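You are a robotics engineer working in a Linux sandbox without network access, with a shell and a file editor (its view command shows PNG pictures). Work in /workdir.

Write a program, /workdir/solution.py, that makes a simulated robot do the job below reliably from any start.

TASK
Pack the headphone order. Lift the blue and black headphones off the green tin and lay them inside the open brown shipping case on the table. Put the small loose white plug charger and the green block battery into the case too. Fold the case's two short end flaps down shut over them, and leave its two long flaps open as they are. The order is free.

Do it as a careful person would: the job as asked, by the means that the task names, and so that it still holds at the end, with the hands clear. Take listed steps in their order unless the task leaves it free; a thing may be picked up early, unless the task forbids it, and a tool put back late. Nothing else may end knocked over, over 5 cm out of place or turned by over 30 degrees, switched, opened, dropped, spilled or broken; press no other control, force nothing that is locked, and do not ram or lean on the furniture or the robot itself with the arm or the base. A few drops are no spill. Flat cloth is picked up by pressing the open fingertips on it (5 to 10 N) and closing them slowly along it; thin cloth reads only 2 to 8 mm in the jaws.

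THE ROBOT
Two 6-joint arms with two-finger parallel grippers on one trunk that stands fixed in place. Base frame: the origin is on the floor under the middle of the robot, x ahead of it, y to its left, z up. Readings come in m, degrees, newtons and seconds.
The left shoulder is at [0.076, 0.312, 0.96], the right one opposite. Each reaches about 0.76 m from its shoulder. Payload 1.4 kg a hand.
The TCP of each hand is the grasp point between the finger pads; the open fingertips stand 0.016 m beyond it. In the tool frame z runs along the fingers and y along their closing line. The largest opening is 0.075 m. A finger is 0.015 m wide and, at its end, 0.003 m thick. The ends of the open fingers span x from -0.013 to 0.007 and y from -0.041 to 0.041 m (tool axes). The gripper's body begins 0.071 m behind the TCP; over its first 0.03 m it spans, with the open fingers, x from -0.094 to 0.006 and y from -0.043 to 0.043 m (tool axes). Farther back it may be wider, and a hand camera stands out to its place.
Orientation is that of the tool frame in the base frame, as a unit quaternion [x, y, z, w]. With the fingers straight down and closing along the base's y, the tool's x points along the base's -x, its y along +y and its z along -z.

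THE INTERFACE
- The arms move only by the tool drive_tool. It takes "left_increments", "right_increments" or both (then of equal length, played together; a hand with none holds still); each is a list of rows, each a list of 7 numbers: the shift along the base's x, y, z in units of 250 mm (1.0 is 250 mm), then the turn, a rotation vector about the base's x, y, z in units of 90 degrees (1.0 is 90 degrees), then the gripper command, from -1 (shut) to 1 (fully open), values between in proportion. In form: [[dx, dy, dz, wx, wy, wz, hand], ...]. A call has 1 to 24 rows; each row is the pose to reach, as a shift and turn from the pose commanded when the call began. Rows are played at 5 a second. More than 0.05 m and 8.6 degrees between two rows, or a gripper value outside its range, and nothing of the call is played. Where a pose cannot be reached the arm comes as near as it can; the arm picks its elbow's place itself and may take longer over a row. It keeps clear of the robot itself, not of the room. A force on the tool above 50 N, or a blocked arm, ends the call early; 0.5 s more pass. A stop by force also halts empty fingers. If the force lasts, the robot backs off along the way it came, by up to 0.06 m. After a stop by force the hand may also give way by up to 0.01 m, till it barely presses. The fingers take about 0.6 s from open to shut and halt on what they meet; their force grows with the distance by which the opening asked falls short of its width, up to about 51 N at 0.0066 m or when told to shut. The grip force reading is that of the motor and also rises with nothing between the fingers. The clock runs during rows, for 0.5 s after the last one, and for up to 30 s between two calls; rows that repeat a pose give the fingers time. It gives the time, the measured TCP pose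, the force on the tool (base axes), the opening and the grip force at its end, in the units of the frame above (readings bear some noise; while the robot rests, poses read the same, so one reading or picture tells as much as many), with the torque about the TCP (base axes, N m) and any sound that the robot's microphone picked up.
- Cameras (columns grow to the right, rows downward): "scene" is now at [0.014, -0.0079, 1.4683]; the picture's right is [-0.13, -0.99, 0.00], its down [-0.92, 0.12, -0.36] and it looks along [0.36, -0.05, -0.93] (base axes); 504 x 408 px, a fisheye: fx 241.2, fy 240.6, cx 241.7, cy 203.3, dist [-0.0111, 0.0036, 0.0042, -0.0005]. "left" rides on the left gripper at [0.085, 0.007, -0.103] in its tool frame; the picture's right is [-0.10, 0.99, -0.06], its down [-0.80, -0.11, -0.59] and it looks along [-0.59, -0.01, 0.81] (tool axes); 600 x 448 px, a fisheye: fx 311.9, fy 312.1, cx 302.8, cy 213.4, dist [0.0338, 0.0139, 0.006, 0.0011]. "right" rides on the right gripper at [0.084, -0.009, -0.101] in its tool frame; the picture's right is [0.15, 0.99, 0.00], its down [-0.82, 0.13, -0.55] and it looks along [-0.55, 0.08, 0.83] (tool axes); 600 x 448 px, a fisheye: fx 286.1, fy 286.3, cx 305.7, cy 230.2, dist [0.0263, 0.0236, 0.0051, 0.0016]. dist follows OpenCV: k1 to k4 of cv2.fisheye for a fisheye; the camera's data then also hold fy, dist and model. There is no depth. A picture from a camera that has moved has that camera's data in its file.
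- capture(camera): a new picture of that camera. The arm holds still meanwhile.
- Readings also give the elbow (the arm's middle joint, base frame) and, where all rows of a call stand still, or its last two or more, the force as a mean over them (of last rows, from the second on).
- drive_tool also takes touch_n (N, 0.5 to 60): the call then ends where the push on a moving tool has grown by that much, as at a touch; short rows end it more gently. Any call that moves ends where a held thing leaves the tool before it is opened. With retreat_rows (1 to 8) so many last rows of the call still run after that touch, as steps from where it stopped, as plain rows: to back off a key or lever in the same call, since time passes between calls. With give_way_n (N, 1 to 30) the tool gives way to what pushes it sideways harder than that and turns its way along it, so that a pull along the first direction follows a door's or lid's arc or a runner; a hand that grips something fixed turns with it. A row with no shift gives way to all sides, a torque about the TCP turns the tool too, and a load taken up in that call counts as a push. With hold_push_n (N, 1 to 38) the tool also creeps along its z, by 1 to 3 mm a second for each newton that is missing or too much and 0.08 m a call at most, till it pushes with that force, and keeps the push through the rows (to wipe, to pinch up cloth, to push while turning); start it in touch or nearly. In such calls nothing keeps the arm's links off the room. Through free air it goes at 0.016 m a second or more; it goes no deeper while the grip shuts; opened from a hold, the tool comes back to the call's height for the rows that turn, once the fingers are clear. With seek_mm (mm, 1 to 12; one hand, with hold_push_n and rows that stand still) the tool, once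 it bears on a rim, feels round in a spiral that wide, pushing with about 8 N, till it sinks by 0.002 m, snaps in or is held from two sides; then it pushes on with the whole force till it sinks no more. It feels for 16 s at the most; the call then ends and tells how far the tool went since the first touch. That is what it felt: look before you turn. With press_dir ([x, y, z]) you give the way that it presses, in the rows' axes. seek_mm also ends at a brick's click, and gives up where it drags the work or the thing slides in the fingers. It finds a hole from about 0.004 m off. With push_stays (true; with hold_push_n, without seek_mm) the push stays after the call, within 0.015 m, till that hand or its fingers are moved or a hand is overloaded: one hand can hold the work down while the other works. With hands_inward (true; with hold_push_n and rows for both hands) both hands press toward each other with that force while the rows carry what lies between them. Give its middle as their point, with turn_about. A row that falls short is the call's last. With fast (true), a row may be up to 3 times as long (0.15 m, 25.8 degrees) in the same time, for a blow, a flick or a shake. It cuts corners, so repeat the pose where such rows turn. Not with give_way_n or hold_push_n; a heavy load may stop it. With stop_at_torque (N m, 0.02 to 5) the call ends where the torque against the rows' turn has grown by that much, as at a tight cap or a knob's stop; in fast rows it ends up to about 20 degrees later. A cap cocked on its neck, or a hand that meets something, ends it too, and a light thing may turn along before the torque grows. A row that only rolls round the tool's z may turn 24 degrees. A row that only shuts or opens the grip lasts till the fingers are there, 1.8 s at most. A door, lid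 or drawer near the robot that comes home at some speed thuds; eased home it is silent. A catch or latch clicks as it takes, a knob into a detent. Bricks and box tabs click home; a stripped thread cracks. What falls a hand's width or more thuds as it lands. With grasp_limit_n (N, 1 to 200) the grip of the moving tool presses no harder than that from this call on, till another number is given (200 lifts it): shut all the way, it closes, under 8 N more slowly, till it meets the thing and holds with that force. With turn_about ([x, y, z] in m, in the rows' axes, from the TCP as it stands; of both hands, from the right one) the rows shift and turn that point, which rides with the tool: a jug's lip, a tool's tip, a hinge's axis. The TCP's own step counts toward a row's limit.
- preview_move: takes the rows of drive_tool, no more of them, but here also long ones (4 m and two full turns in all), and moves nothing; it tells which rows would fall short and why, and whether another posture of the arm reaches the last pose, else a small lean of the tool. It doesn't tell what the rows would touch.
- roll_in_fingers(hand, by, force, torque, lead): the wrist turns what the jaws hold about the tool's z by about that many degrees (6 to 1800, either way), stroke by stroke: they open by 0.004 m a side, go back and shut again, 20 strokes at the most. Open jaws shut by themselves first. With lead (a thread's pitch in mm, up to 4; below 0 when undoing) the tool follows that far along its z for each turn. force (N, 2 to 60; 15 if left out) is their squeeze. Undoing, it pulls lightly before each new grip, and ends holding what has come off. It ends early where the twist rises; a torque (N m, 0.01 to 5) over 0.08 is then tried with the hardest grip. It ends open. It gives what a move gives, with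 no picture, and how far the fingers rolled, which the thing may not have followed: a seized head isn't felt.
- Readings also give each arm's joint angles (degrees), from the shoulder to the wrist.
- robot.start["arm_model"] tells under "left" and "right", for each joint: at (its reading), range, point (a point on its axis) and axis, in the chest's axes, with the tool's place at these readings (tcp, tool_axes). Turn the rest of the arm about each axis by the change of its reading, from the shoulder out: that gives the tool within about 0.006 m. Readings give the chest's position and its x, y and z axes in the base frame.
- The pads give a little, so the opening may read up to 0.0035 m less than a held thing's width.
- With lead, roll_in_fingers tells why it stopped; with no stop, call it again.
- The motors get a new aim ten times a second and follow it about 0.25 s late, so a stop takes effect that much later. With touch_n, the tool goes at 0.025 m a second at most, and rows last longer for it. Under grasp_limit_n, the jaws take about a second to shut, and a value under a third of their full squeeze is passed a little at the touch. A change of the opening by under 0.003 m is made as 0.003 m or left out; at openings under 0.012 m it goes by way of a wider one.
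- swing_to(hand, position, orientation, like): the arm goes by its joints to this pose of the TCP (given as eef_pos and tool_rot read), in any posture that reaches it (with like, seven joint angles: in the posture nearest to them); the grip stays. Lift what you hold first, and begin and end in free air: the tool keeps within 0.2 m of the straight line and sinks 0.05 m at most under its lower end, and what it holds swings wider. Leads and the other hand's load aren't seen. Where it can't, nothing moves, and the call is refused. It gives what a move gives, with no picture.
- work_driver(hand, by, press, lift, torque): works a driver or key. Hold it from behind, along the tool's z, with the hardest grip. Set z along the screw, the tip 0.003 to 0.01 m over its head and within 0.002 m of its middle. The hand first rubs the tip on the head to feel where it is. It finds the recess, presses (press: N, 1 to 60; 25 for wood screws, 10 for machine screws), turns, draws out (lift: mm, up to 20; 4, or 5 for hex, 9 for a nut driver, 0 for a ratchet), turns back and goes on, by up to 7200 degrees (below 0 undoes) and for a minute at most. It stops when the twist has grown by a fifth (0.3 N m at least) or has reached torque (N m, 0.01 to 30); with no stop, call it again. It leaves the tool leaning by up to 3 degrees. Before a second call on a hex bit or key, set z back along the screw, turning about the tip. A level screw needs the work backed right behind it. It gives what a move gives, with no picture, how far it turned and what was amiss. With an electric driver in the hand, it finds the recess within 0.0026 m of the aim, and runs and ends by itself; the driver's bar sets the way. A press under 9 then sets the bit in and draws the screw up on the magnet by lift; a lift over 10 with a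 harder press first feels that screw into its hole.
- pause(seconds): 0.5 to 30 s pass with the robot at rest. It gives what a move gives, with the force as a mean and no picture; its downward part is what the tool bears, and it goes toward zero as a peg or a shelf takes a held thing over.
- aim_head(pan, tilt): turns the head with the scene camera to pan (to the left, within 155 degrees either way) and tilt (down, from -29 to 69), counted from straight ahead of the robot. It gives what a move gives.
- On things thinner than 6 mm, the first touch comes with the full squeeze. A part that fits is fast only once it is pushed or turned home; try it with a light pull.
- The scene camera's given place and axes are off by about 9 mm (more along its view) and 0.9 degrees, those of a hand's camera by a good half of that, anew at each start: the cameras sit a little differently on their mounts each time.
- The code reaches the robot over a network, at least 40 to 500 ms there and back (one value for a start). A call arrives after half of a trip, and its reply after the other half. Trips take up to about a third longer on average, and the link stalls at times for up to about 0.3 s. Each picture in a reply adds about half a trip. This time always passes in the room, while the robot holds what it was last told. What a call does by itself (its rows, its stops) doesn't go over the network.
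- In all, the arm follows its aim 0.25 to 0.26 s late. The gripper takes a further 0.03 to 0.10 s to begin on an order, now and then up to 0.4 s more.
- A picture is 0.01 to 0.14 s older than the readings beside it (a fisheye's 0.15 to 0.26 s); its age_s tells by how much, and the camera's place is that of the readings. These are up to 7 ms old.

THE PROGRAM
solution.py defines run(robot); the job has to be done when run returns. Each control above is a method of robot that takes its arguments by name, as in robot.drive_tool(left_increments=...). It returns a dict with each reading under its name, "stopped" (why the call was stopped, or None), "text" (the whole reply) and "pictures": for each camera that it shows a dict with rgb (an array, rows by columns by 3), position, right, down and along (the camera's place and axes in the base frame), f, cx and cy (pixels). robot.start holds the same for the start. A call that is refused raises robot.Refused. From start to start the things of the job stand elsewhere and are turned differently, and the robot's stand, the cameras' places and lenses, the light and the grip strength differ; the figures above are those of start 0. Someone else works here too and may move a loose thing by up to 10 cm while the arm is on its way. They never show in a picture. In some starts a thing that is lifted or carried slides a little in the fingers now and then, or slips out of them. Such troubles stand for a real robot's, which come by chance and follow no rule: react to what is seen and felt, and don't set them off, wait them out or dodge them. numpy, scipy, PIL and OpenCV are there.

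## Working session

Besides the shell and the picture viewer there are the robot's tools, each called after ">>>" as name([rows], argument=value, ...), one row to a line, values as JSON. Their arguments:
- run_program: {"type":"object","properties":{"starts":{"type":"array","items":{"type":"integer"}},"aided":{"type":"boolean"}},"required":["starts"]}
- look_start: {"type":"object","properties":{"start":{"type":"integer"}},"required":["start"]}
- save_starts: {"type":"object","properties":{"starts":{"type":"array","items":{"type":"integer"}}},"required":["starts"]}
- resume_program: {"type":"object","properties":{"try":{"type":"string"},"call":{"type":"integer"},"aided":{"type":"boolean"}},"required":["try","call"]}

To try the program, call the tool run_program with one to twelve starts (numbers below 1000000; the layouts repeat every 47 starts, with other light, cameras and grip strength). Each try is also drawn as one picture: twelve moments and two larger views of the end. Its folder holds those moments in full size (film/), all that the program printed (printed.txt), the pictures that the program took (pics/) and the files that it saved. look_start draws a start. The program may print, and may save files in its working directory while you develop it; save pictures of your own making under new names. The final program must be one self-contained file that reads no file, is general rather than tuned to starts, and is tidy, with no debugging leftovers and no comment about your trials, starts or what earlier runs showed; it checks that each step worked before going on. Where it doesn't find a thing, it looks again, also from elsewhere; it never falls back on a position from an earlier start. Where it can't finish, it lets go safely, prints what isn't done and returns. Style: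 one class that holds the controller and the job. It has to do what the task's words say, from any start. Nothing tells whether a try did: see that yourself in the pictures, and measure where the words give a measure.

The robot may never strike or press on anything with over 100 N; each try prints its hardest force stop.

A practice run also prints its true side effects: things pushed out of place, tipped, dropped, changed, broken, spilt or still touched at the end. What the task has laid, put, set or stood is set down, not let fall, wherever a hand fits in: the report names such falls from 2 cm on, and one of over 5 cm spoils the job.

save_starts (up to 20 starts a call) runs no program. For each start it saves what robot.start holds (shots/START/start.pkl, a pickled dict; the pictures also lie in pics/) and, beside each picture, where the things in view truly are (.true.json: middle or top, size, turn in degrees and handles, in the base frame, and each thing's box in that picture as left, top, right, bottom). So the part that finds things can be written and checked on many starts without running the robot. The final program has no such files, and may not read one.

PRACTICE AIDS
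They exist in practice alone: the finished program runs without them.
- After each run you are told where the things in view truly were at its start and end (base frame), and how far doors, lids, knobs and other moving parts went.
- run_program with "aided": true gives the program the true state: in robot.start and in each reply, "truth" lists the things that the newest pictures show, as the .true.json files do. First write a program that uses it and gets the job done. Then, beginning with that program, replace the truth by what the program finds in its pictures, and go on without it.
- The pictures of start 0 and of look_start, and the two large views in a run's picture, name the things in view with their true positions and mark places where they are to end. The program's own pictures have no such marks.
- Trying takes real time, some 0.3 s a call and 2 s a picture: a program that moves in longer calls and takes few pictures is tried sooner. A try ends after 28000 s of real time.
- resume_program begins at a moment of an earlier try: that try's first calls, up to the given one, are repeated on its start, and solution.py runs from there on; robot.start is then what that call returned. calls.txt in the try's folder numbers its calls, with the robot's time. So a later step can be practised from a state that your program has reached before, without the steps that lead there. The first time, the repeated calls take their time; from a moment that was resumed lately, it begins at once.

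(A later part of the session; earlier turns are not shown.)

```bash
cd /workdir && cat src/a_kin.py src/b_geom.py src/c_case.py
```

```text
import re
from types import SimpleNamespace as Rec

import cv2
import numpy as np
from scipy import ndimage, optimize
from scipy.sparse import csgraph
from scipy.spatial.transform import Rotation

UP = np.array([0.0, 0.0, 1.0])
HANDS = ("left", "right")

# ---------------------------------------------------------------- arm kinematics
# Joints: turret, shoulder, elbow, wrist pitch, wrist yaw, roll (radians).
TURRET = {"left": np.array([0.06, 0.3, 0.96]), "right": np.array([0.06, -0.3, 0.96])}
SHOULDER, UPPER_ARM, WRIST_LINK = 0.02, 0.264, 0.074
FOREARM, FOREARM_BEND = np.hypot(0.245, 0.06), np.arctan2(0.06, 0.245)
WRIST_TO_TCP = np.array([0.044, 0.0, 0.1663])
JOINT_LOW = np.radians([-140, -83, 29, -83, -83, -113])
JOINT_HIGH = np.radians([140, 113, 166, 83, 83, 113])
JOINT_RESERVE = np.radians(3)
FULL_OPENING = 0.075


def unit(v):
    v = np.asarray(v, float)
    return v / np.maximum(np.linalg.norm(v, axis=-1, keepdims=True), 1e-12)


def norm(v):
    return np.linalg.norm(v, axis=-1)


def turn(rotvec):
    return Rotation.from_rotvec(rotvec).as_matrix()


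def rotvec(matrix):
    return Rotation.from_matrix(matrix).as_rotvec()


def heading(angle):
    angle = np.asarray(angle, float)
    return np.stack([np.cos(angle), np.sin(angle), 0 * angle], -1)


def yaw_matrix(angle):
    c, s = np.cos(angle), np.sin(angle)
    return np.array([[c, -s, 0], [s, c, 0], [0, 0, 1.0]])


def forward(base, q):
    """TCP place, tool axes and (shoulder, elbow, wrist pitch, wrist centre, wrist yaw axis)."""
    q = np.asarray(q, float)
    out, side = heading(q[..., 0]), heading(q[..., 0] + np.pi / 2)

    def along(angle):
        return np.sin(angle)[..., None] * out + np.cos(angle)[..., None] * UP

    shoulder = base + SHOULDER * out
    elbow = shoulder + UPPER_ARM * along(q[..., 1])
    wrist = elbow + FOREARM * along(q[..., 1] + q[..., 2] - FOREARM_BEND)
    pitch = q[..., 1] + q[..., 2] + q[..., 3]
    centre = wrist + WRIST_LINK * along(pitch)
    axis = along(pitch + np.pi / 2)
    z = np.cos(q[..., 4:5]) * along(pitch) + np.sin(q[..., 4:5]) * side
    x = np.cos(q[..., 5:6]) * axis + np.sin(q[..., 5:6]) * np.cross(z, axis)
    R = np.stack([x, np.cross(z, x), z], -1)
    return centre + R @ WRIST_TO_TCP, R, (shoulder, elbow, wrist, centre, axis)


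def apart(a, b):
    """The distance between the TCP's places in two postures."""
    return norm(np.subtract(*forward(0, [a, b])[0]))


def inverse(base, p, R):
    """Joints for TCP poses, and the room left to the nearest joint end (below 0: out of reach)."""
    w = p - R @ WRIST_TO_TCP - base
    q0 = np.arctan2(w[..., 1], w[..., 0])
    out, side = heading(q0), heading(q0 + np.pi / 2)
    x, z = R[..., 0], R[..., 2]
    q4 = np.arcsin(np.clip((z * side).sum(-1), -1, 1))
    pitch = (np.arctan2((z * out).sum(-1), z[..., 2]) + 0.5) % (2 * np.pi) - 0.5
    r = np.hypot(w[..., 0], w[..., 1]) - SHOULDER - WRIST_LINK * np.sin(pitch)
    h = w[..., 2] - WRIST_LINK * np.cos(pitch)
    cosine = (r * r + h * h - UPPER_ARM ** 2 - FOREARM ** 2) / (2 * UPPER_ARM * FOREARM)
    bend = np.arccos(np.clip(cosine, -1, 1))
    q1 = np.arctan2(r, h) - np.arctan2(FOREARM * np.sin(bend), UPPER_ARM + FOREARM * np.cos(bend))
    q2 = bend + FOREARM_BEND
    axis = np.cos(pitch)[..., None] * out - np.sin(pitch)[..., None] * UP
    q5 = np.arctan2((x * np.cross(z, axis)).sum(-1), (x * axis).sum(-1))
    q = np.stack([q0, q1, q2, pitch - q1 - q2, q4, q5], -1)
    room = np.minimum(q - JOINT_LOW, JOINT_HIGH - q).min(-1) - np.maximum(cosine - 1, 0)
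    return q, room


def reach_toward(base, p, R):
    """Joints for a row of TCP places, with the tool turned as little as their reach asks for."""
    turns = np.stack(np.meshgrid(*[np.linspace(-0.24, 0.24, 9)] * 3), -1).reshape(-1, 3)
    q, room = inverse(base, p[:, None], turn(turns) @ R[:, None])
    return q[np.arange(len(p)), np.argmin(norm(turns) - 20 * np.minimum(room, 0), 1)].clip(JOINT_LOW, JOINT_HIGH)


# ---------------------------------------------------------------- shapes and clearances
# The arm is a set of balls (x, y, z, radius); obstacles are boxes (middle, axes, half sizes).
FINGER_BALLS = np.array([
    [-0.002, 0.001, 0.011, 0.005], [-0.004, 0.001, 0.000, 0.008], [-0.001, 0.003, -0.016, 0.008],
    [-0.018, 0.002, -0.017, 0.008], [-0.004, 0.007, -0.034, 0.011], [-0.022, 0.008, -0.034, 0.011],
    [-0.040, 0.005, -0.039, 0.011], [-0.008, 0.017, -0.060, 0.016], [-0.030, 0.018, -0.060, 0.016],
    [-0.057, 0.010, -0.060, 0.015], [-0.081, 0.005, -0.062, 0.013]])
BODY_BALLS = np.array(
    [[x, y, -0.080, 0.016] for x in (-0.080, -0.056, -0.032, -0.008) for y in (-0.028, 0.028)]
    + [[-0.044, 0, z, 0.032] for z in (-0.100, -0.135, -0.170)]
    + [[x, 0, -0.120, 0.012] for x in (0.0, 0.02, 0.04, 0.06)] + [[0.086, 0, -0.111, 0.026]])
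FINGERS = 2 * len(FINGER_BALLS)
FINGERTIP = np.array([-0.002, 0.0, 0.016])
CARD = 0.002


def hand_balls(opening):
    finger = FINGER_BALLS + [0, opening / 2, 0, 0]
    return np.vstack([finger, finger * [1, -1, 1, 1], BODY_BALLS])


def arm_balls(base, q, opening, load=None):
    """Middles and radii of the balls of the fingers, hand, arm and load, in this order."""
    p, R, (shoulder, elbow, wrist, centre, axis) = forward(base, q)
    links = [(centre - 0.068 * axis, 0.040), ((centre + wrist) / 2, 0.036), (wrist, 0.042)]
    links += [(wrist + t * (elbow - wrist), 0.042) for t in (0.2, 0.4, 0.6, 0.8, 1.0)]
    links.append((elbow + 0.25 * (shoulder - elbow), 0.040))
    balls = hand_balls(opening)
    middles = [p[..., None, :] + balls[:, :3] @ np.swapaxes(R, -1, -2), np.stack([c for c, _ in links], -2)]
    radii = [balls[:, 3], [r for _, r in links]]
    if load is not None:
        middles.append(p[..., None, :] + load[:, :3] @ np.swapaxes(R, -1, -2))
        radii.append(load[:, 3])
    return np.concatenate(middles, -2), np.concatenate(radii)


def box_distance(points, boxes):
    """Signed distance from points to the nearest of the boxes."""
    flat = np.ascontiguousarray(points.reshape(-1, 3).T, np.float32)
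    best = np.full(flat.shape[1], 9.0, np.float32)
    for middle, axes, half in boxes:
        d = np.abs(axes.T.astype(np.float32) @ flat - (middle @ axes).astype(np.float32)[:, None])
        d -= np.asarray(half, np.float32)[:, None]
        inside = np.minimum(d.max(0), 0)
        np.maximum(d, 0, out=d)
        np.minimum(best, np.sqrt(np.einsum("ij,ij->j", d, d)) + inside, out=best)
    return best.reshape(points.shape[:-1])


def clearance(base, q, opening, boxes, load=None):
    middles, radii = arm_balls(base, q, opening, load)
    return (box_distance(middles, boxes) - radii).min(-1)


def hidden(eye, points, boxes, slack=0.0):
    """Whether a box lies between the eye and each point, more than slack before the point."""
    ray = points - eye
    end = 1 - slack / norm(ray)
    blocked = np.zeros(ray.shape[:-1], bool)
    for middle, axes, half in boxes:
        origin, direction = (eye - middle) @ axes, ray @ axes + 1e-12
        mid, span = -origin / direction, np.asarray(half) / np.abs(direction)
        near, far = (mid - span).max(-1), (mid + span).min(-1)
        blocked |= (near < far) & (far > 0) & (near < end)
    return blocked


def make_case(v):
    """The case from (x, y, table height, yaw, length, width, height, flap length, four flap angles).

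    Flaps 0 and 2 are the short ones. A flap's angle is 0 upright and -90 degrees when shut.
    """
    v = np.array(v, float)
    case = Rec(v=v, foot=v[:3], table=v[2], yaw=v[3], size=v[4:7], rim=v[2] + v[6],
               axes=yaw_matrix(v[3]), flaps=[])
    for i in range(4):
        out, side = heading(v[3] + i * np.pi / 2), heading(v[3] + (i + 1) * np.pi / 2)
        wall, corner = v[:3] + out * v[4 + i % 2] / 2, v[5 - i % 2] / 2
        case.flaps.append(Rec(
            out=out, side=side, wall=wall, corner=corner, length=v[7], angle=v[8 + i],
            half=0.985 * corner - (0 if i % 2 else 2 * CARD),
            hinge=wall + UP * v[6] + CARD * (2 * UP if i % 2 else 0.3 * out),
            up=np.sin(v[8 + i]) * out + np.cos(v[8 + i]) * UP))
    return case


def flap_box(flap):
    axes = np.column_stack([flap.side, flap.up, np.cross(flap.side, flap.up)])
    return flap.hinge + flap.up * flap.length / 2, axes, (flap.half, flap.length / 2, CARD)


def wall_boxes(case):
    height = case.size[2] / 2
    return [(f.wall + UP * height, np.column_stack([f.out, f.side, UP]), (CARD, f.corner, height))
            for f in case.flaps]


def case_boxes(case, without=None):
    return wall_boxes(case) + [flap_box(f) for i, f in enumerate(case.flaps) if i != without]


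def table_box(height):
    return np.array([0.0, 0.0, height - 0.5]), np.eye(3), (3.0, 3.0, 0.5)


TRUNK = [(np.array([0.02, 0.0, 0.86]), np.eye(3), (0.14, 0.42, 0.045)),
         (np.array([-0.05, 0.0, 1.3]), np.eye(3), (0.13, 0.08, 0.4))]
TRUNK += [(TURRET[hand] - 0.02 * UP, np.eye(3), (0.06, 0.05, 0.06)) for hand in HANDS]


# ---------------------------------------------------------------- paths in joint space
JOINT_LEVER = np.array([0.5, 0.5, 0.4, 0.25, 0.2, 0.13])


def joint_steps(a, b, step):
    count = int(norm((b - a) * JOINT_LEVER) / step) + 2
    return a + np.linspace(0, 1, count)[:, None] * (b - a)


def plan_path(base, start, goal, opening, boxes, load=None, margin=0.035):
    """Corners of a clear path between two postures (a lazily checked road map), or None."""
    ends = np.array([start, goal])
    at_ends = clearance(base, ends, opening, boxes, load)

    def clear(q):
        away = norm((q[:, None] - ends) * JOINT_LEVER)
        wanted = np.minimum((at_ends - 0.004 + 0.12 * away).min(1), margin)
        return clearance(base, q, opening, boxes, load) > wanted

    if clear(joint_steps(start, goal, 0.01)).all():
        return ends
    rng = np.random.default_rng(0)
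    for count, spread in ((120, 0.07), (300, 0.14)):
        t = np.clip(rng.uniform(-0.3, 1.3, (count, 1)), 0, 1)
        nodes = start + t * (goal - start) + rng.normal(0, spread, (count, 6)) / np.maximum(JOINT_LEVER, 0.3)
        nodes[:, 1] -= rng.uniform(0, 6 * spread, count)
        nodes = np.clip(nodes, JOINT_LOW + 0.05, JOINT_HIGH - 0.05)
        nodes = np.vstack([ends, nodes[clear(nodes)]])
        length = norm((nodes[:, None] - nodes) * JOINT_LEVER) ** 1.3 + 0.02
        checked = set()
        for _ in range(500):
            total, before = csgraph.dijkstra(length, indices=0, return_predecessors=True)
            if not np.isfinite(total[1]):
                break
            way = [1]
            while way[-1] != 0:
                way.append(before[way[-1]])
            for a, b in zip(way, way[1:]):
                if (a, b) not in checked and not clear(joint_steps(nodes[a], nodes[b], 0.01)).all():
                    length[a, b] = length[b, a] = 0
                    break
                checked.add((a, b))
            else:
                return nodes[way[::-1]]
    return None


# ---------------------------------------------------------------- cameras
def to_pixels(lens, c):
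    """Fisheye pixels of points given in a camera's own axes."""
    r = np.maximum(np.hypot(c[..., 0], c[..., 1]), 1e-9)
    t = np.minimum(np.arctan2(r, c[..., 2]), 1.6)
    s, k = t * t, lens.dist
    scale = t * (1 + s * (k[0] + s * (k[1] + s * (k[2] + s * k[3])))) / r
    return c[..., :2] * scale[..., None] * lens.f + lens.centre


def project(view, points):
    return to_pixels(view.lens, (points - view.p) @ view.R)


def rays(view, pixels):
    m = (np.asarray(pixels, float) - view.lens.centre) / view.lens.f
    d = np.maximum(norm(m), 1e-9)
    t, k = d, view.lens.dist
    for _ in range(8):
        s = t * t
        t = d / (1 + s * (k[0] + s * (k[1] + s * (k[2] + s * k[3]))))
    return np.concatenate([m * (np.sin(t) / d)[..., None], np.cos(t)[..., None]], -1) @ view.R.T


def on_level(view, pixels, height):
    ray = rays(view, pixels)
    return view.p + ray * ((height - view.p[2]) / np.minimum(ray[..., 2], -1e-3))[..., None]


def read_picture(picture):
    lens = Rec(f=np.array([picture["f"], picture.get("fy", picture["f"])]),
               centre=np.array([picture["cx"], picture["cy"]]), dist=np.array(picture["dist"]),
               size=np.array(picture["rgb"].shape[1::-1]))
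    R = Rotation.from_matrix(np.column_stack([picture["right"], picture["down"], picture["along"]]))
    return Rec(lens=lens, rgb=np.asarray(picture["rgb"]), p=np.array(picture["position"], float), R=R.as_matrix())


# ---------------------------------------------------------------- pictures
FINGER_HULL = np.array([[0.004, 0, 0.016], [0.004, 0.004, 0.016], [0.004, 0.031, -0.048],
                        [0.004, 0.031, -0.062], [0.004, 0, -0.062], [-0.09, 0, -0.055], [-0.09, 0.02, -0.07]])
CORNERS = np.array([[x, y, z] for x in (-1, 1) for y in (-1, 1) for z in (-1, 1)], float)


def ramp(x, low, high):
    return np.clip((x - low) / (high - low), 0, 1)


def sample(image, pixels):
    """Bilinear values of an image at pixels of any shape; 0 outside of it."""
    flat = np.asarray(pixels, np.float32).reshape(-1, 2)
    grid = np.zeros((len(flat) // 1024 + 1, 1024, 2), np.float32)
    grid.reshape(-1, 2)[:len(flat)] = flat
    values = cv2.remap(image, grid, None, cv2.INTER_LINEAR).reshape((-1,) + image.shape[2:])
    return values[:len(flat)].reshape(np.shape(pixels)[:-1] + image.shape[2:])


def fill_hull(mask, pixels, value=1):
    hull = cv2.convexHull(np.round(np.reshape(pixels, (-1, 2)) * 8).astype(np.int32))
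    return cv2.fillConvexPoly(mask, hull, value, shift=3)


def disc(radius):
    return cv2.getStructuringElement(cv2.MORPH_ELLIPSE, (2 * int(radius) + 1,) * 2)


def free_sight(lens, mount=None, opening=FULL_OPENING, margin=8):
    """1 where a picture shows the room: within the lens's circle and beside the hand's own fingers."""
    cols, rows = lens.size
    blocked = np.ones((rows, cols), np.uint8)
    cv2.circle(blocked, tuple(int(c) for c in lens.centre), int((1.1 if mount is None else 1.2) * lens.f[0]), 0, -1)
    if mount is not None:
        finger = FINGER_HULL + [0, opening / 2, 0]
        for part in (finger, finger * [1, -1, 1], CORNERS * [0.05, 0.05, 0.02] + [-0.044, 0, -0.08]):
            fill_hull(blocked, project(mount, (part[:, None] + part) / 2))
    return 1 - cv2.dilate(blocked, disc(margin)).astype(np.float32)


def colour_cast(rgb):
    """Logarithm of the colour of a picture's brightest parts, which are white or grey."""
    pixels = cv2.blur(rgb, (5, 5))[::3, ::3].reshape(-1, 3) + 4.0
    pixels = pixels[pixels.max(1) < 254]
    pixels = pixels[pixels[:, 1] >= np.percentile(pixels[:, 1], 90)]
    return np.median(np.log(pixels / pixels[:, 1:2]), 0)


def develop(view, cast):
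    """Adds the white-balanced picture and its colour classes to a view."""
    view.colour = ((view.rgb + 4.0) / np.exp(cast)).astype(np.float32)
    view.grey = view.colour.mean(2)
    logs = np.log(cv2.GaussianBlur(view.colour, (0, 0), 1.0))
    view.red, view.blue = logs[..., 0] - logs[..., 1], logs[..., 2] - logs[..., 1]
< truncated lines 353-406 >
...l))).mean(1)
        tips.append(project(mount, tip) + shifts[score.argmax(), 0])
    return np.array(tips)


# ---------------------------------------------------------------- finding the case
def case_edges(case, count=12):
    """Points along the case's edges, and the edges' directions."""
    lines = []
    for f in case.flaps:
        a, b, tip = f.corner * f.side, f.half * f.side, f.hinge + f.length * f.up
        foot, floor = f.wall + 0.5 * CARD * f.out, f.wall + CARD * (1.5 * UP - 0.8 * f.out)
        lines += [(tip - b, tip + b), (f.hinge - b, tip - b), (f.hinge + b, tip + b), (f.hinge - a, f.hinge + a),
                  (f.wall - a, f.hinge - a), (foot - a, foot + a), (floor - a, floor + a)]
    lines = np.array(lines)
    t = (np.arange(count)[:, None] + 0.7) / (count + 0.4)
    span = lines[:, 1] - lines[:, 0]
    return (lines[:, None, 0] + t * span[:, None]).reshape(-1, 3), np.repeat(unit(span), count, 0)


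def visible_edges(view, case, count=12):
    """Edge points in sight; normals of outline points look away from the cardboard."""
    points, directions = case_edges(case, count)
    pixels, tangent, normal = edge_frames(view, points, directions)
    boxes = [(m, axes, np.array(half) - 0.8 * CARD) for m, axes, half in case_boxes(case)]
    index = np.flatnonzero((sample(view.free, pixels) > 0.99) & ~hidden(view.p, points, boxes, 0.0015))
    pixels, tangent, normal = pixels[index], tangent[index], normal[index]
    solid = case_boxes(case)[4:] + [(case.foot + UP * case.size[2] / 2, case.axes, case.size / 2 + CARD)]
    scale = view.lens.f[0] / norm(points[index] - view.p)
    aside = normal * 0.007 * scale[:, None]
    ahead, behind = hidden(view.p, view.p + 2 * rays(view, np.array([pixels + aside, pixels - aside])), solid)
    normal[ahead & ~behind] *= -1
    return index, pixels, tangent, normal, ahead != behind, scale


def match_case(view, case, reach):
    """Finds each visible edge point of the case in the picture, within reach pixels of the model."""
    index, pixels, tangent, normal, outline, scale = visible_edges(view, case)
    offsets = np.arange(-reach - 4, reach + 5.0)
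    colour, brown, free = (profiles(image, pixels, tangent, normal, offsets)
                           for image in (view.colour, view.brown, view.free))
    slope = norm(np.gradient(colour, axis=1))
    contrast = slope / (ndimage.maximum_filter1d(norm(colour), 9, 1) + 20)
    leaving = ndimage.correlate1d(brown, np.array([1, 1, 1, 0, 0, 0, -1, -1, -1]) / 3, 1)
    kind = np.where(outline[:, None], ramp(leaving, 0.1, 0.5), ramp(ndimage.uniform_filter1d(brown, 9, 1), 0.4, 0.7))
    if reach > 12:
        kind *= outline[:, None]
    score = kind * np.sqrt(contrast) * (ndimage.minimum_filter1d(free, 7, 1) > 0.99)
    score *= np.exp(-0.5 * (offsets / (reach + 1)) ** 2)
    shift, height = peaks(score[:, 3:-3], offsets[3:-3])
    shift -= outline * 0.65 * CARD * scale
    found = height > 0.09
    close = found & (np.abs(shift) < 2.0)
    return Rec(index=index[found], normal=normal[found], pixels=(pixels + shift[:, None] * normal)[found],
               seen=index, close=close, outline=outline)


def edge_misfit(view, points, match):
    return ((project(view, points[match.index]) - match.pixels) * match.normal).sum(1)


def shifted(view, d):
    """The view with its camera moved by d[:3] and turned by d[3:]."""
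    return Rec(**{**vars(view), "p": view.p + d[:3], "R": turn(d[3:]) @ view.R})


def agreement(match):
    """Share of the case's visible edge points that the picture shows where the model has them."""
    return match.close.sum() / (len(match.close) + 10)


def carton_misfit(v):
    """How far a case is from a usual carton, whose flaps are half as long as it is wide."""
    return np.array([(v[5] / v[4] - 0.8) / 0.04, (v[6] / v[4] - 0.37) / 0.03, (v[7] / v[5] - 0.5) / 0.015])


def fit_case(views, case, freedom, reaches):
    """The case that suits the views best, each of its numbers within about its freedom of the given one."""
    start, freedom = case.v, np.asarray(freedom) + 1e-6
    for reach in reaches:
        matches = [match_case(view, case, reach) for view in views]

        def residuals(v):
            points = case_edges(make_case(v))[0]
            edges = np.concatenate([edge_misfit(view, points, m) for view, m in zip(views, matches)])
            return edges / (reach / 2), np.r_[(v - start) / freedom, carton_misfit(v)]

        case = make_case(solve(residuals, case.v, freedom, 1))
    return case, np.mean([agreement(match_case(view, case, 3)) for view in views])


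def search_case(view, known=None):
    """Finds the case among the widest brown patches of a head picture. Unless it is known, its distance is a guess."""
    table, step = 0.76 if known is None else known.table, 0.005
    level = level_grid(np.array([0.6, 0, 0]), 0.9, table + 0.13, step)
    brown = np.uint8(sample(view.brown * view.free, project(view, level)) > 0.5)
    width = ndimage.distance_transform_edt(ndimage.binary_fill_holes(cv2.morphologyEx(brown, cv2.MORPH_OPEN, disc(3))))
    freedom = np.r_[0.1, 0.1, 0, 0.5, np.full(4, 0.05 if known is None else 0), 0.4, 0.1, 0.4, 0.1]
    yaws = np.radians(np.arange(0, 180, 15)) if known is None else known.yaw + np.radians([-30, -10, 10, 30])
    best = (None, 0.0)
    for _ in range(3):
        radius, middle = width.max() * step, level.reshape(-1, 3)[width.argmax()]
        if radius < 0.06 or best[1] > 0.8:
            break
        width[norm(level - middle) < 0.6 * radius] = 0
        usual = np.r_[np.clip(1.75 * radius, 0.26, 0.36) * np.array([1, 0.8, 0.37, 0.4]), np.radians([35, 45, 35, 45])]
        for yaw in yaws:
            guess = make_case(np.r_[middle[:2], table, yaw, usual if known is None else known.v[4:]])
            case, quality = fit_case([view], guess, freedom, (20, 20, 14, 14, 8, 8, 5, 5, 3))
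            if quality > best[1] and 0.2 < case.size[0] < 0.45:
                best = case, quality
    return best


def case_at_height(case, eye, table):
    """The case on a table of another height that looks the same from the eye."""
    factor = (eye[2] - table) / (eye[2] - case.table)
    return make_case(np.r_[eye + factor * (case.foot - eye), case.yaw, factor * case.v[4:8], case.v[8:]])


def place_by_case(view, case, shift, angle):
    """The view with its camera put where the case's edges say, within about a shift and an angle."""
    points, freedom, d = case_edges(case)[0], np.repeat([shift, angle], 3), np.zeros(6)
    for reach in (40, 40, 25, 15, 8, 8, 4, 3) if angle > 0.03 else (14, 8, 4, 3):
        match = match_case(shifted(view, d), case, reach)
        d = solve(lambda x: (edge_misfit(shifted(view, x), points, match) / (reach / 2), x / freedom), d, freedom)
    return shifted(view, d)


# ---------------------------------------------------------------- calibration
# A hand's numbers: six joint offsets, a shift of its base, a shift and a turn of its camera's mount.
ARM_FREEDOM = np.r_[np.radians([0.6, 0.6, 0.6, 2, 2, 2]), np.repeat([0.008, 0.004, 0.006], 3)]
HEAD_FREEDOM = np.array([0.005, 0.005, 0.009, 0.009, 0.009, 0.009])
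VIEW_FREEDOM = np.repeat([0.0015, 0.004], 3)
WORKING_POSTURE = np.radians([0, 20, 90, 60, 0, 0])


def place_view(view, calibration):
    """Sets where a view's camera truly was, from what was read and from the calibration."""
    x = calibration[view.camera]
    if view.camera == "scene":
        p, R = view.read.p + view.read.R @ x[:3], view.read.R @ turn(x[3:])
    else:
        tcp, tool, _ = forward(TURRET[view.camera] + x[6:9], view.q + x[:6])
        p, R = tcp + tool @ (view.read.p + x[9:12]), tool @ turn(x[12:]) @ view.read.R
    view.p, view.R = p + view.slack[:3], turn(view.slack[3:]) @ R
    return view


def past_boxes(view, boxes, margin=3):
    """1 where a view's picture is free of the boxes and of the hand."""
    covered = np.zeros(view.free.shape, np.uint8)
    for middle, axes, half in boxes:
        half, long_axis = np.asarray(half), np.eye(3)[np.argmax(half)]
        for part in np.linspace(-0.8, 0.8, 5):
            corners = middle + ((CORNERS * (1 - 0.8 * long_axis) + part * long_axis) * half) @ axes.T
            points = ((corners[:, None] + corners) / 2).reshape(-1, 3)
            points = points[unit(points - view.p) @ view.R[:, 2] > 0.1]
            if len(points):
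                fill_hull(covered, project(view, points))
    return view.free * (1 - cv2.dilate(covered, disc(margin)))


def level_grid(middle, reach, height, step):
    xs, ys = np.meshgrid(*(np.arange(c - reach, c + reach, step) for c in middle[:2]))
    return np.dstack([xs, ys, np.full_like(xs, height)])


def table_print(view, case):
    """The table's printed pattern as seen from straight above, and where the view shows it."""
    grid = level_grid(case.foot, 0.7, case.table, 0.002)
    pixels = project(view, grid)
    seen = (sample(past_boxes(view, case_boxes(case), 6) * (1 - view.brown), pixels) > 0.9)
    seen &= unit(view.p - grid)[..., 2] > 0.4
    image = np.log(sample(view.grey, pixels) + 30)
    image = cv2.GaussianBlur(image, (0, 0), 1.2) - cv2.GaussianBlur(image, (0, 0), 7)
    return Rec(grid=grid, image=image, seen=cv2.erode(seen.astype(np.uint8), disc(12)))


def match_print(a, b, print_a, print_b):
    """Directions, in each camera's axes, to the marks on the table that two views share."""
    corners = cv2.goodFeaturesToTrack(print_a.image, 80, 0.03, 12, mask=print_a.seen & print_b.seen, blockSize=9)
    pairs, half, reach = [], 11, 12
    for col, row in ([] if corners is None else corners.reshape(-1, 2).astype(int).tolist()):
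        patch = cv2.getRectSubPix(print_a.image, (2 * half + 1,) * 2, (col, row))
        field = cv2.getRectSubPix(print_b.image, (2 * (half + reach) + 1,) * 2, (col, row))
        score = cv2.matchTemplate(field, patch, cv2.TM_CCOEFF_NORMED)
        r, c = np.unravel_index(score.argmax(), score.shape)
        if score[r, c] > 0.85 and patch.std() > 0.04 and 0 < min(r, c) and max(r, c) < 2 * reach:
            shift, _ = peaks(np.array([score[r], score[:, c]]), np.arange(-reach, reach + 1.0) * 0.002)
            pairs.append([print_a.grid[row, col], print_b.grid[row, col] + np.r_[shift, 0]])
    pairs = np.reshape(pairs, (-1, 2, 3))
    return unit(pairs[:, 0] - a.p) @ a.R, unit(pairs[:, 1] - b.p) @ b.R


def print_misfit(a, b, ray_a, ray_b, table):
    """How far apart two views put the marks that they share, about in pixels."""
    ends = []
    for view, ray in ((a, ray_a @ a.R.T), (b, ray_b @ b.R.T)):
        ends.append(view.p + ray * ((table - view.p[2]) / ray[:, 2:]))
    spread = norm(ends[0] - a.p) ** 2 / (a.p[2] - table) + norm(ends[1] - b.p) ** 2 / (b.p[2] - table)
    return ((ends[0] - ends[1])[:, :2] * (2 * a.lens.f[0] / spread)[:, None]).ravel()


def adjust(views, links, tips, case, calibration):
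    """Fits the case, the table's height and the errors of arms and cameras to all views at once."""
    cameras = ("scene",) + HANDS
    start = np.concatenate([case.v] + [calibration[c] for c in cameras] + [view.slack for view in views])
    freedom = np.concatenate([np.full(12, 0.1), HEAD_FREEDOM, ARM_FREEDOM, ARM_FREEDOM] + [VIEW_FREEDOM] * len(views))

    def unpack(x):
        errors = dict(zip(cameras, np.split(x[12:48], [6, 21])))
        for view, slack in zip(views, x[48:].reshape(-1, 6)):
            view.slack = slack
            place_view(view, errors)
        return make_case(x[:12]), errors

    def residuals(x):
        model, errors = unpack(x)
        points = case_edges(model)[0]
        robust = [edge_misfit(view, points, view.match) / 1.5 for view in views]
        robust += [print_misfit(*link, model.table) / 2.0 for link in links]
        plain = [x[12:] / freedom[12:], carton_misfit(x)]
        for hand, (mount, pixels) in tips.items():
            e = errors[hand]
            plain.append((project(shifted(mount, e[9:]), TIP_POINTS) - pixels).ravel() / 1.5)
            tcp = forward(TURRET[hand], WORKING_POSTURE + np.outer([0, 1], e[:6]))[0]
            plain.append((tcp[1] + e[6:9] - tcp[0]) / 0.006)
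        return np.concatenate(robust), np.concatenate(plain)

    return unpack(solve(residuals, start, freedom, 3))


def with_flap(case, index, angle):
    v = case.v.copy()
    v[8 + index] = angle
    return make_case(v)


def within(case, points, margin=0.0):
    """Whether points lie over the case's floor, by a margin."""
    return (np.abs((points - case.foot) @ case.axes)[..., :2] < case.size[:2] / 2 - margin).all(-1)


def sheet_depth(eye, ray, box):
    """How far along each ray a thin box is met; infinite where it is missed."""
    middle, axes, half = box
    origin, direction, thin = (eye - middle) @ axes, ray @ axes, np.argmin(half)
    depth = -origin[thin] / (direction[:, thin] + 1e-12)
    return np.where((np.abs(origin + depth[:, None] * direction) <= half).all(1) & (depth > 0), depth, np.inf)


def flap_misfits(view, case, index, angles):
    """For each angle of a flap, how badly the picture parts into evenly shaded brown faces and background."""
    flaps = [with_flap(case, index, angle).flaps[index] for angle in angles]
    sweep = np.array([f.hinge + 1.2 * (side * f.half * f.side + part * f.length * f.up)
                      for f in flaps for side in (-1, 0, 1) for part in (-0.3, 1)])
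    region = fill_hull(np.zeros(view.free.shape, np.uint8), project(view, sweep)) * view.free
    rows, cols = np.nonzero(region)
    chosen = np.random.default_rng(0).permutation(len(rows))[:8000]
    rows, cols = rows[chosen], cols[chosen]
    ray, brown, shade = rays(view, np.c_[cols, rows]), view.brown[rows, cols], np.log(view.grey[rows, cols])
    floor = case.foot, case.axes, np.r_[case.size[:2] / 2, CARD]
    depths = np.array([np.full(len(ray), 9.0)] + [sheet_depth(view.p, ray, b) for b in case_boxes(case, index) + [floor]])
    terms, misfits = np.c_[cols / 100, rows / 100, np.ones(len(ray))], []
    for flap in flaps:
        on_flap = sheet_depth(view.p, ray, flap_box(flap)) < depths.min(0)
        faces = np.where(on_flap, len(depths), depths.argmin(0))
        misfit = brown[faces == 0].sum() + (1 - brown[on_flap]).sum()
        for face in range(1, len(depths) + 1):
            A, b, weight = terms[faces == face], shade[faces == face], brown[faces == face]
            plane = np.linalg.solve((A.T * weight) @ A + np.diag([2.0, 2.0, 1e-6]), (A.T * weight) @ b)
            misfit += weight @ np.minimum(np.abs(A @ plane - b) / 0.25, 1)
        misfits.append(misfit)
    return np.array(misfits)


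def scan_flaps(views, case, lowest=-90):
    """The case with each short flap at the angle, from the lowest in degrees on, that suits the views best."""
    angles = np.radians(np.arange(lowest - 3, 66, 3))
    for index in (0, 2):
        misfits = sum(flap_misfits(view, case, index, angles) for view in views)
        case = with_flap(case, index, peaks(-misfits[None], angles)[0][0])
    return case
```

```bash
cd /workdir && cat src/k_control.py
```

```text
# ---------------------------------------------------------------- the robot and the job
PARK = {"left": np.radians([75, -35, 85, 82, 0, 0]), "right": np.radians([-75, -35, 85, 82, 0, 0])}
HEAD_POSES = [(0, 52), (15, 55), (-15, 55), (0, 62), (0, 45), (30, 52), (-30, 52)]
FAST, STEADY, SLOW, CREEP = 0.04, 0.022, 0.009, 0.004
GRIP_FORCE = {"battery": 35, "charger": 35, "headphones": 45}


class Setback(Exception):
    """A step did not go as planned."""


class Packer:
    def __init__(self, robot):
        self.robot, self.state = robot, robot.start
        self.rng = np.random.default_rng(0)
        self.aim = {hand: self.read_joints(hand) for hand in HANDS}
        self.trim = {hand: np.zeros(6) for hand in HANDS}
        self.grip = dict.fromkeys(HANDS, FULL_OPENING)
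        self.calibration = {"scene": np.zeros(6), "left": np.zeros(15), "right": np.zeros(15)}
        self.casts = {camera: [colour_cast(p["rgb"])] for camera, p in robot.start["pictures"].items()}
        self.mounts = {hand: self.mount_of(hand, read_picture(robot.start["pictures"][hand])) for hand in HANDS}
        self.head_poses = iter(HEAD_POSES)
        self.case = self.home = self.table = self.held = None
        self.things, self.last_places, self.located = {}, {}, set()
        self.views, self.tin, self.doubted, self.missed = [], [], [], []

    # ------------------------------------------------------------ moving
    def read_pose(self, hand):
        return np.array(self.state[hand + "_eef_pos"]), Rotation.from_quat(self.state[hand + "_tool_rot"]).as_matrix()

    def opening(self, hand):
        return self.state[hand + "_opening"]

    def load(self, hand):
        return self.held.load if self.held and self.held.hand == hand else None

    def base(self, hand):
        return TURRET[hand] + self.calibration[hand][6:9]

    def read_joints(self, hand):
        return inverse(TURRET[hand], *self.read_pose(hand))[0]

    def posture(self, hand):
        return self.read_joints(hand) + self.calibration[hand][:6]

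    def strain(self, hand):
        """How far the soft arm is held off its aim."""
        return apart(self.aim[hand], self.read_joints(hand))

    def play(self, hand, joints, **options):
        """Drives the tool through the poses of some joint readings, one to a row."""
        for first in range(0, len(joints), 24):
            q = np.vstack([self.aim[hand], joints[first:first + 24]])
            p, R, _ = forward(TURRET[hand], q)
            grip = np.full(len(q), 2 * self.grip[hand] / FULL_OPENING - 1)
            rows = np.c_[(p - p[0]) / 0.25, rotvec(R @ R[0].T) / (np.pi / 2), grip][1:]
            try:
                self.state = self.robot.drive_tool(**{hand + "_increments": rows.tolist()}, **options)
            except self.robot.Refused as refusal:
                raise Setback(f"a move of the {hand} arm was refused: {refusal}") from None
            stopped, short = self.state["stopped"], re.search(r"out of reach.*?row (\d+)", self.state["text"])
            self.aim[hand] = self.read_joints(hand) if stopped else q[int(short[1]) if short else -1]
            if stopped or norm(self.aim[hand] - q[-1]) > 0.03 or self.strain(hand) > 0.065:
                self.trim[hand] = np.zeros(6)
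                raise Setback(stopped or f"the {hand} arm fell short")

    def follow(self, hand, postures, speed):
        """Moves through true postures, by at most speed metres a row."""
        goals = np.asarray(postures) - self.calibration[hand][:6] + self.trim[hand]
        corners = np.vstack([self.aim[hand], goals.clip(JOINT_LOW - JOINT_RESERVE, JOINT_HIGH + JOINT_RESERVE)])
        q = np.vstack([joint_steps(a, b, 0.001) for a, b in zip(corners, corners[1:])])
        p, R, _ = forward(TURRET[hand], q)
        turns = np.maximum(norm(rotvec(R[1:] @ np.swapaxes(R[:-1], 1, 2))), 0.7 * np.abs(np.diff(q, axis=0)).max(1))
        rows = np.r_[0, np.cumsum(np.maximum(norm(np.diff(p, axis=0)) / speed, turns / min(5 * speed, 0.13)))]
        marks = np.linspace(0, rows[-1], int(rows[-1]) + 2)[1:]
        self.play(hand, q[np.minimum(np.searchsorted(rows, marks), len(q) - 1)])

    def settle(self, hand, posture):
        """Takes up what the soft joints have left of the way to a posture, unless something holds the arm off it."""
        for _ in range(2):
            left = apart(posture, self.posture(hand))
            if left < 0.003 or self.strain(hand) + 0.7 * left > 0.05:
                break
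            self.trim[hand] = np.clip(self.trim[hand] + 0.7 * (posture - self.posture(hand)), -0.04, 0.04)
            self.follow(hand, [posture], SLOW)

    def arrive(self, hand, way, to_rest=False):
        """Goes to the end of a way; with to_rest, the soft arm then rests the fingertips or their load on the ground."""
        self.follow(hand, way, SLOW)
        in_free_air = self.trim[hand]
        self.settle(hand, way[-1])
        if to_rest:
            p, R, _ = forward(self.base(hand), way[-1:])
            self.follow(hand, reach_toward(self.base(hand), p - 0.012 * UP, R), CREEP)
        self.trim[hand] = in_free_air

    def set_grip(self, hand, opening, force=30):
        self.grip[hand] = min(opening, FULL_OPENING)
        self.play(hand, [self.aim[hand]] * 3, grasp_limit_n=force)

    def obstacles(self, case, without=None):
        """Boxes round the trunk, the rack and the things to be packed, as they lie with the case at some place."""
        things = [carried(thing, self.case, case) for name, thing in self.things.items() if name != without]
        return TRUNK + keep_out(self.table) + [box for thing in things for box in thing.boxes]

    def room(self, over_table):
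        return self.obstacles(self.case) + self.tin + case_boxes(self.case) + [table_box(self.case.table + over_table)]

    def travel(self, hand, goal):
        """Moves through free air, high over the table."""
        load, self.trim[hand] = self.load(hand), np.zeros(6)
        for margin in (0.035, 0.02) if load is None else (0.06, 0.035, 0.02):
            way = plan_path(self.base(hand), self.posture(hand), goal, self.opening(hand), self.room(0.06), load, margin)
            if way is not None:
                return self.follow(hand, way[1:], FAST if load is None else STEADY)
        raise Setback(f"there is no free way for the {hand} arm")

    def way_out(self, hand, posture):
        inside = within(self.case, forward(self.base(hand), posture)[0])
        height = self.case.rim + 0.03 if inside else self.case.table + 0.10
        return withdraw(self.base(hand), posture, self.opening(hand), self.room(0), self.load(hand), height)

    def back_off(self, hand):
        if clearance(self.base(hand), self.posture(hand), self.opening(hand), self.room(0.06), self.load(hand)) < 0.025:
            self.follow(hand, self.way_out(hand, self.posture(hand)), SLOW)

    def approach(self, hand, posture, distance):
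        """Comes to rest at a distance before a posture in a tight place; gives the rest of the way."""
        way = self.way_out(hand, posture)
        places = forward(self.base(hand), way)[0]
        stop = np.argmin(np.abs(norm(places - places[0]) - distance))
        self.travel(hand, way[-1])
        if self.case_has_moved():
            raise Setback("the case has been moved")
        self.follow(hand, way[stop:][::-1], SLOW)
        self.settle(hand, way[stop])
        return way[stop::-1]

    def park(self, hand):
        """Puts an arm aside. It hardly sags there, so its readings tell what is commanded, also after a stop."""
        if np.abs(self.posture(hand) - PARK[hand]).max() > 0.2:
            self.back_off(hand)
            self.travel(hand, PARK[hand])
            if self.strain(hand) > 0.012:
                self.aim[hand] = self.read_joints(hand)

    def use(self, hand, opening):
        """Gets a hand ready in free air, with the other arm out of its way."""
        self.park(HANDS[hand == "left"])
        self.back_off(hand)
        if self.grip[hand] != opening:
            self.set_grip(hand, opening, 15)

    def rise(self, hand):
        """Lifts a hand straight up, tilting it as far as its reach asks for, and parks it."""
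        p, R = self.read_pose(hand)
        tilts = turn(np.outer(np.linspace(0, 1.3, 100), heading(self.posture(hand)[0] - np.pi / 2))) @ R
        way = []
        for height in np.arange(p[2] + 0.015, 1.15, 0.015):
            q, room = inverse(TURRET[hand], np.r_[p[:2], height], tilts)
            way.append(q[np.argmax(np.minimum(room, 0))])
        self.follow(hand, way + [PARK[hand]], STEADY)

    # ------------------------------------------------------------ seeing
    def mount_of(self, hand, view):
        p, R = self.read_pose(hand)
        return Rec(lens=view.lens, p=(view.p - p) @ R, R=R.T @ view.R)

    def photograph(self, camera):
        self.state = self.robot.pause(seconds=0.5)
        view = read_picture(self.robot.capture(camera=camera)["pictures"][camera])
        self.casts[camera].append(colour_cast(view.rgb))
        casts = np.array(self.casts[camera])
        warmth = casts[:, 0] - casts[:, 2]
        develop(view, np.median(casts[warmth < warmth.min() + 0.12], 0))
        view.camera, view.slack = camera, np.zeros(6)
        if camera == "scene":
            view.read, view.free = Rec(p=view.p, R=view.R), free_sight(view.lens)
        else:
            view.read, view.free = self.mounts[camera], self.past_fingers(camera, self.opening(camera))
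            view.q = self.read_joints(camera)
        return place_view(view, self.calibration)

    def past_fingers(self, hand, opening):
        mount = shifted(self.mounts[hand], self.calibration[hand][9:])
        return free_sight(mount.lens, mount, opening, 10)

    def viewpoint(self, hand, target, distance, slant=0.0, extent=0.0, past=(), unlike=()):
        """The best posture to see round a target from a distance and slant, past some boxes and unlike some views."""
        base, mount = self.base(hand), self.mounts[hand]
        q = self.rng.uniform(*np.radians([[-35, -35, 33, -20, -45, -110], [35, 80, 150, 82, 45, 110]]), (30000, 6))
        q[:, 0] += np.arctan2(*(target - base)[1::-1])
        p, R, _ = forward(base, q)
        eye, axes = p + R @ mount.p, R @ mount.R
        aimed = (unit(target - eye) * (axes @ unit([0, -0.22, 1]))).sum(1) > np.cos(0.36)
        near = norm((p - base)[:, :2]) < max(norm((target - base)[:2]) + 0.03, 0.4)
        index = np.flatnonzero(aimed & near & (p[:, 1] * np.sign(base[1]) > -0.2))
        index = index[clearance(base, q[index], FULL_OPENING, self.room(0.06)) > 0.04]
        if not len(index):
            return Rec(cost=np.inf)
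        q, eye, axes, points = q[index], eye[index, None], axes[index], target + SPACE * extent
        seen = sample(self.past_fingers(hand, FULL_OPENING), to_pixels(mount.lens, (points - eye) @ axes))
        ray = target - eye[:, 0]
        cost = 10 * np.abs(norm(ray) - distance) + (2.5 + 5 * slant) * np.abs(unit(ray)[:, 2] + np.cos(slant))
        cost -= 5 * (seen * ~hidden(eye, points, past)).mean(1)
        cost += np.any(extent) * norm((q - self.posture(hand)) * JOINT_LEVER)
        for view in unlike:
            cost += 1.5 * np.exp(-(norm(unit(ray) - unit(target - view.p)) / 0.35) ** 2)
        return Rec(hand=hand, posture=q[cost.argmin()], cost=cost.min())

    def look_from(self, viewpoint):
        if viewpoint.cost == np.inf:
            raise Setback("no camera can be aimed there")
        self.use(viewpoint.hand, FULL_OPENING)
        self.travel(viewpoint.hand, viewpoint.posture)
        return self.photograph(viewpoint.hand)

    def first_sight(self):
        """A head picture that shows the case, and the case in it."""
        for pan, tilt in self.head_poses:
            self.state = self.robot.aim_head(pan=pan, tilt=tilt)
            scene = self.photograph("scene")
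            case, quality = search_case(scene)
            if quality > 0.72:
                return scene, case
        raise Setback("the case is not to be seen")

    def survey(self):
        """Finds the case and the table, and calibrates the arms and cameras on them."""
        if self.case is None:
            for hand in HANDS:
                self.rise(hand)
        self.calibration = {camera: 0 * x for camera, x in self.calibration.items()}
        scene, case = self.first_sight()
        self.case = case_at_height(case, scene.p, 0.85)
        self.table = find_table([scene], self.case)
        scene.match = match_case(scene, case, 3)
        views, tips = [scene], {}
        for hand in HANDS:
            for distance in (0.55, 0.42, 0.35):
                view = self.look_from(self.viewpoint(hand, self.case.foot + 0.06 * UP, distance, unlike=views[-1:]))
                pictures = [v.rgb for v in views + [view] if v.camera == hand]
                tips[hand] = view.read, find_fingertips(view.read, pictures + [self.robot.start["pictures"][hand]["rgb"]])
                cases = [case_at_height(case, scene.p, z) for z in (0.70, 0.76, 0.82)] if len(views) == 1 else [self.case]
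                options = [(place_by_case(view, c, 0.03, 0.07), c) for c in cases]
                best, self.case = max(options, key=lambda o: agreement(match_case(*o, 3)) - norm(o[0].p - view.p))
                view.match = match_case(best, self.case, 3)
                views.append(view)
                self.case, self.calibration = adjust(views, [], tips, self.case, self.calibration)
                self.case = scan_flaps(views, self.case, -15)
                self.table = find_table([scene], self.case)
                for seen in views:
                    seen.match = match_case(seen, self.case, 3)
        prints = [table_print(view, self.case) for view in views]
        links = [(a, b, *match_print(a, b, prints[i], prints[k]))
                 for i, a in enumerate(views) for k, b in enumerate(views[:i])]
        for _ in range(2):
            self.case, self.calibration = adjust(views, links, tips, self.case, self.calibration)
        if np.mean([agreement(match_case(view, self.case, 3)) for view in views]) < 0.55:
            self.case = case_at_height(case, scene.p, 0.85)
            raise Setback("the cameras do not agree on the case")
        self.table, self.home = find_table(views, self.case), self.case.v[:4]
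        self.views = [classify(view, self.case) for view in views]

    def refit_case(self, scene):
        freedom = [0.05, 0.05, 0, 0.2, 0, 0, 0, 0, 0.2, 0, 0.2, 0]
        fits = [fit_case([scene], self.case, freedom, reaches) for reaches in ((8, 5, 3, 3), (30, 20, 14, 8, 8, 5, 3, 3))]
        return max(fits, key=lambda fit: fit[1])

    def case_has_moved(self):
        """Whether a look past the arm shows the case elsewhere."""
        scene = self.photograph("scene")
        case, quality = self.refit_case(scene)
        better = quality > agreement(match_case(scene, self.case, 3)) + 0.12
        return bool(better and remoteness(case.v[:4] - self.case.v[:4]) > 0.015)

    def check_case(self, touched=False):
        """Brings the case's place and its flaps' angles up to date, with both arms out of the picture."""
        for hand in HANDS:
            self.park(hand)
        scene = self.photograph("scene")
        case, quality = self.refit_case(scene)
        if quality < 0.7:
            case, quality = max((case, quality), search_case(scene, self.case), key=lambda fit: fit[1])
        if quality < 0.45:
            raise Setback("the case is not to be seen")
        if not touched and remoteness(case.v[:4] - self.case.v[:4]) > 0.03:
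            self.home = self.home + case.v[:4] - self.case.v[:4]
        self.move_case(scan_flaps([scene], case))
        self.views = [classify(scene, self.case)]

    def move_case(self, case):
        self.things = {name: carried(thing, self.case, case) for name, thing in self.things.items()}
        self.last_places.update({name: thing.middle for name, thing in self.things.items()})
        self.case = case

    def look_closely(self, name, target):
        """Adds a close picture of a place to the views."""
        unlike = [view for view in self.views[-3:] if norm(view.p - target) < CLOSE]
        options = [self.viewpoint(hand, target, 0.22 + 2 * EXTENT[name][0], SLANT[name],
                                  EXTENT[name] + [0.025, 0.025, 0], case_boxes(self.case), unlike) for hand in HANDS]
        view = self.look_from(min(options, key=lambda option: option.cost))
        self.views = self.views[-13:] + [classify(view, self.case)]

    def locate(self, name):
        """Looks for a thing, first where it was last, till close pictures show it well enough."""
        tried = []
        for looks in range(14):
            thing = find_thing(name, self.views, self.case, self.table, self.missed)
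            inside = thing.quality > 0 and within(self.case, thing.middle)
            wanted = SURE - 0.003 * looks + (0 if inside else 0.18 * 0.6 ** looks)
            if thing.quality > wanted and thing.close >= (1 if inside else 2):
                self.things[name], self.last_places[name] = thing, thing.middle
                self.located.add(name)
                if name == "headphones" and thing.v[2] > self.case.table + 0.03:
                    self.tin = [tin_box(thing)]
                return thing
            if not looks and name in self.last_places and thing.quality < SURE + 0.1:
                tried.append(self.last_places[name])
            elif thing.quality > SURE or thing.quality > FAIR and looks % (2 if thing.close < 2 else 4) == 0:
                tried.append(thing.middle)
            else:
                near = self.last_places.get(name, self.case.foot)
                tried.append(least_seen(self.views, self.case, self.table, near, tried))
            self.look_closely(name, tried[-1])
        raise Setback(f"the {name} cannot be found")
```

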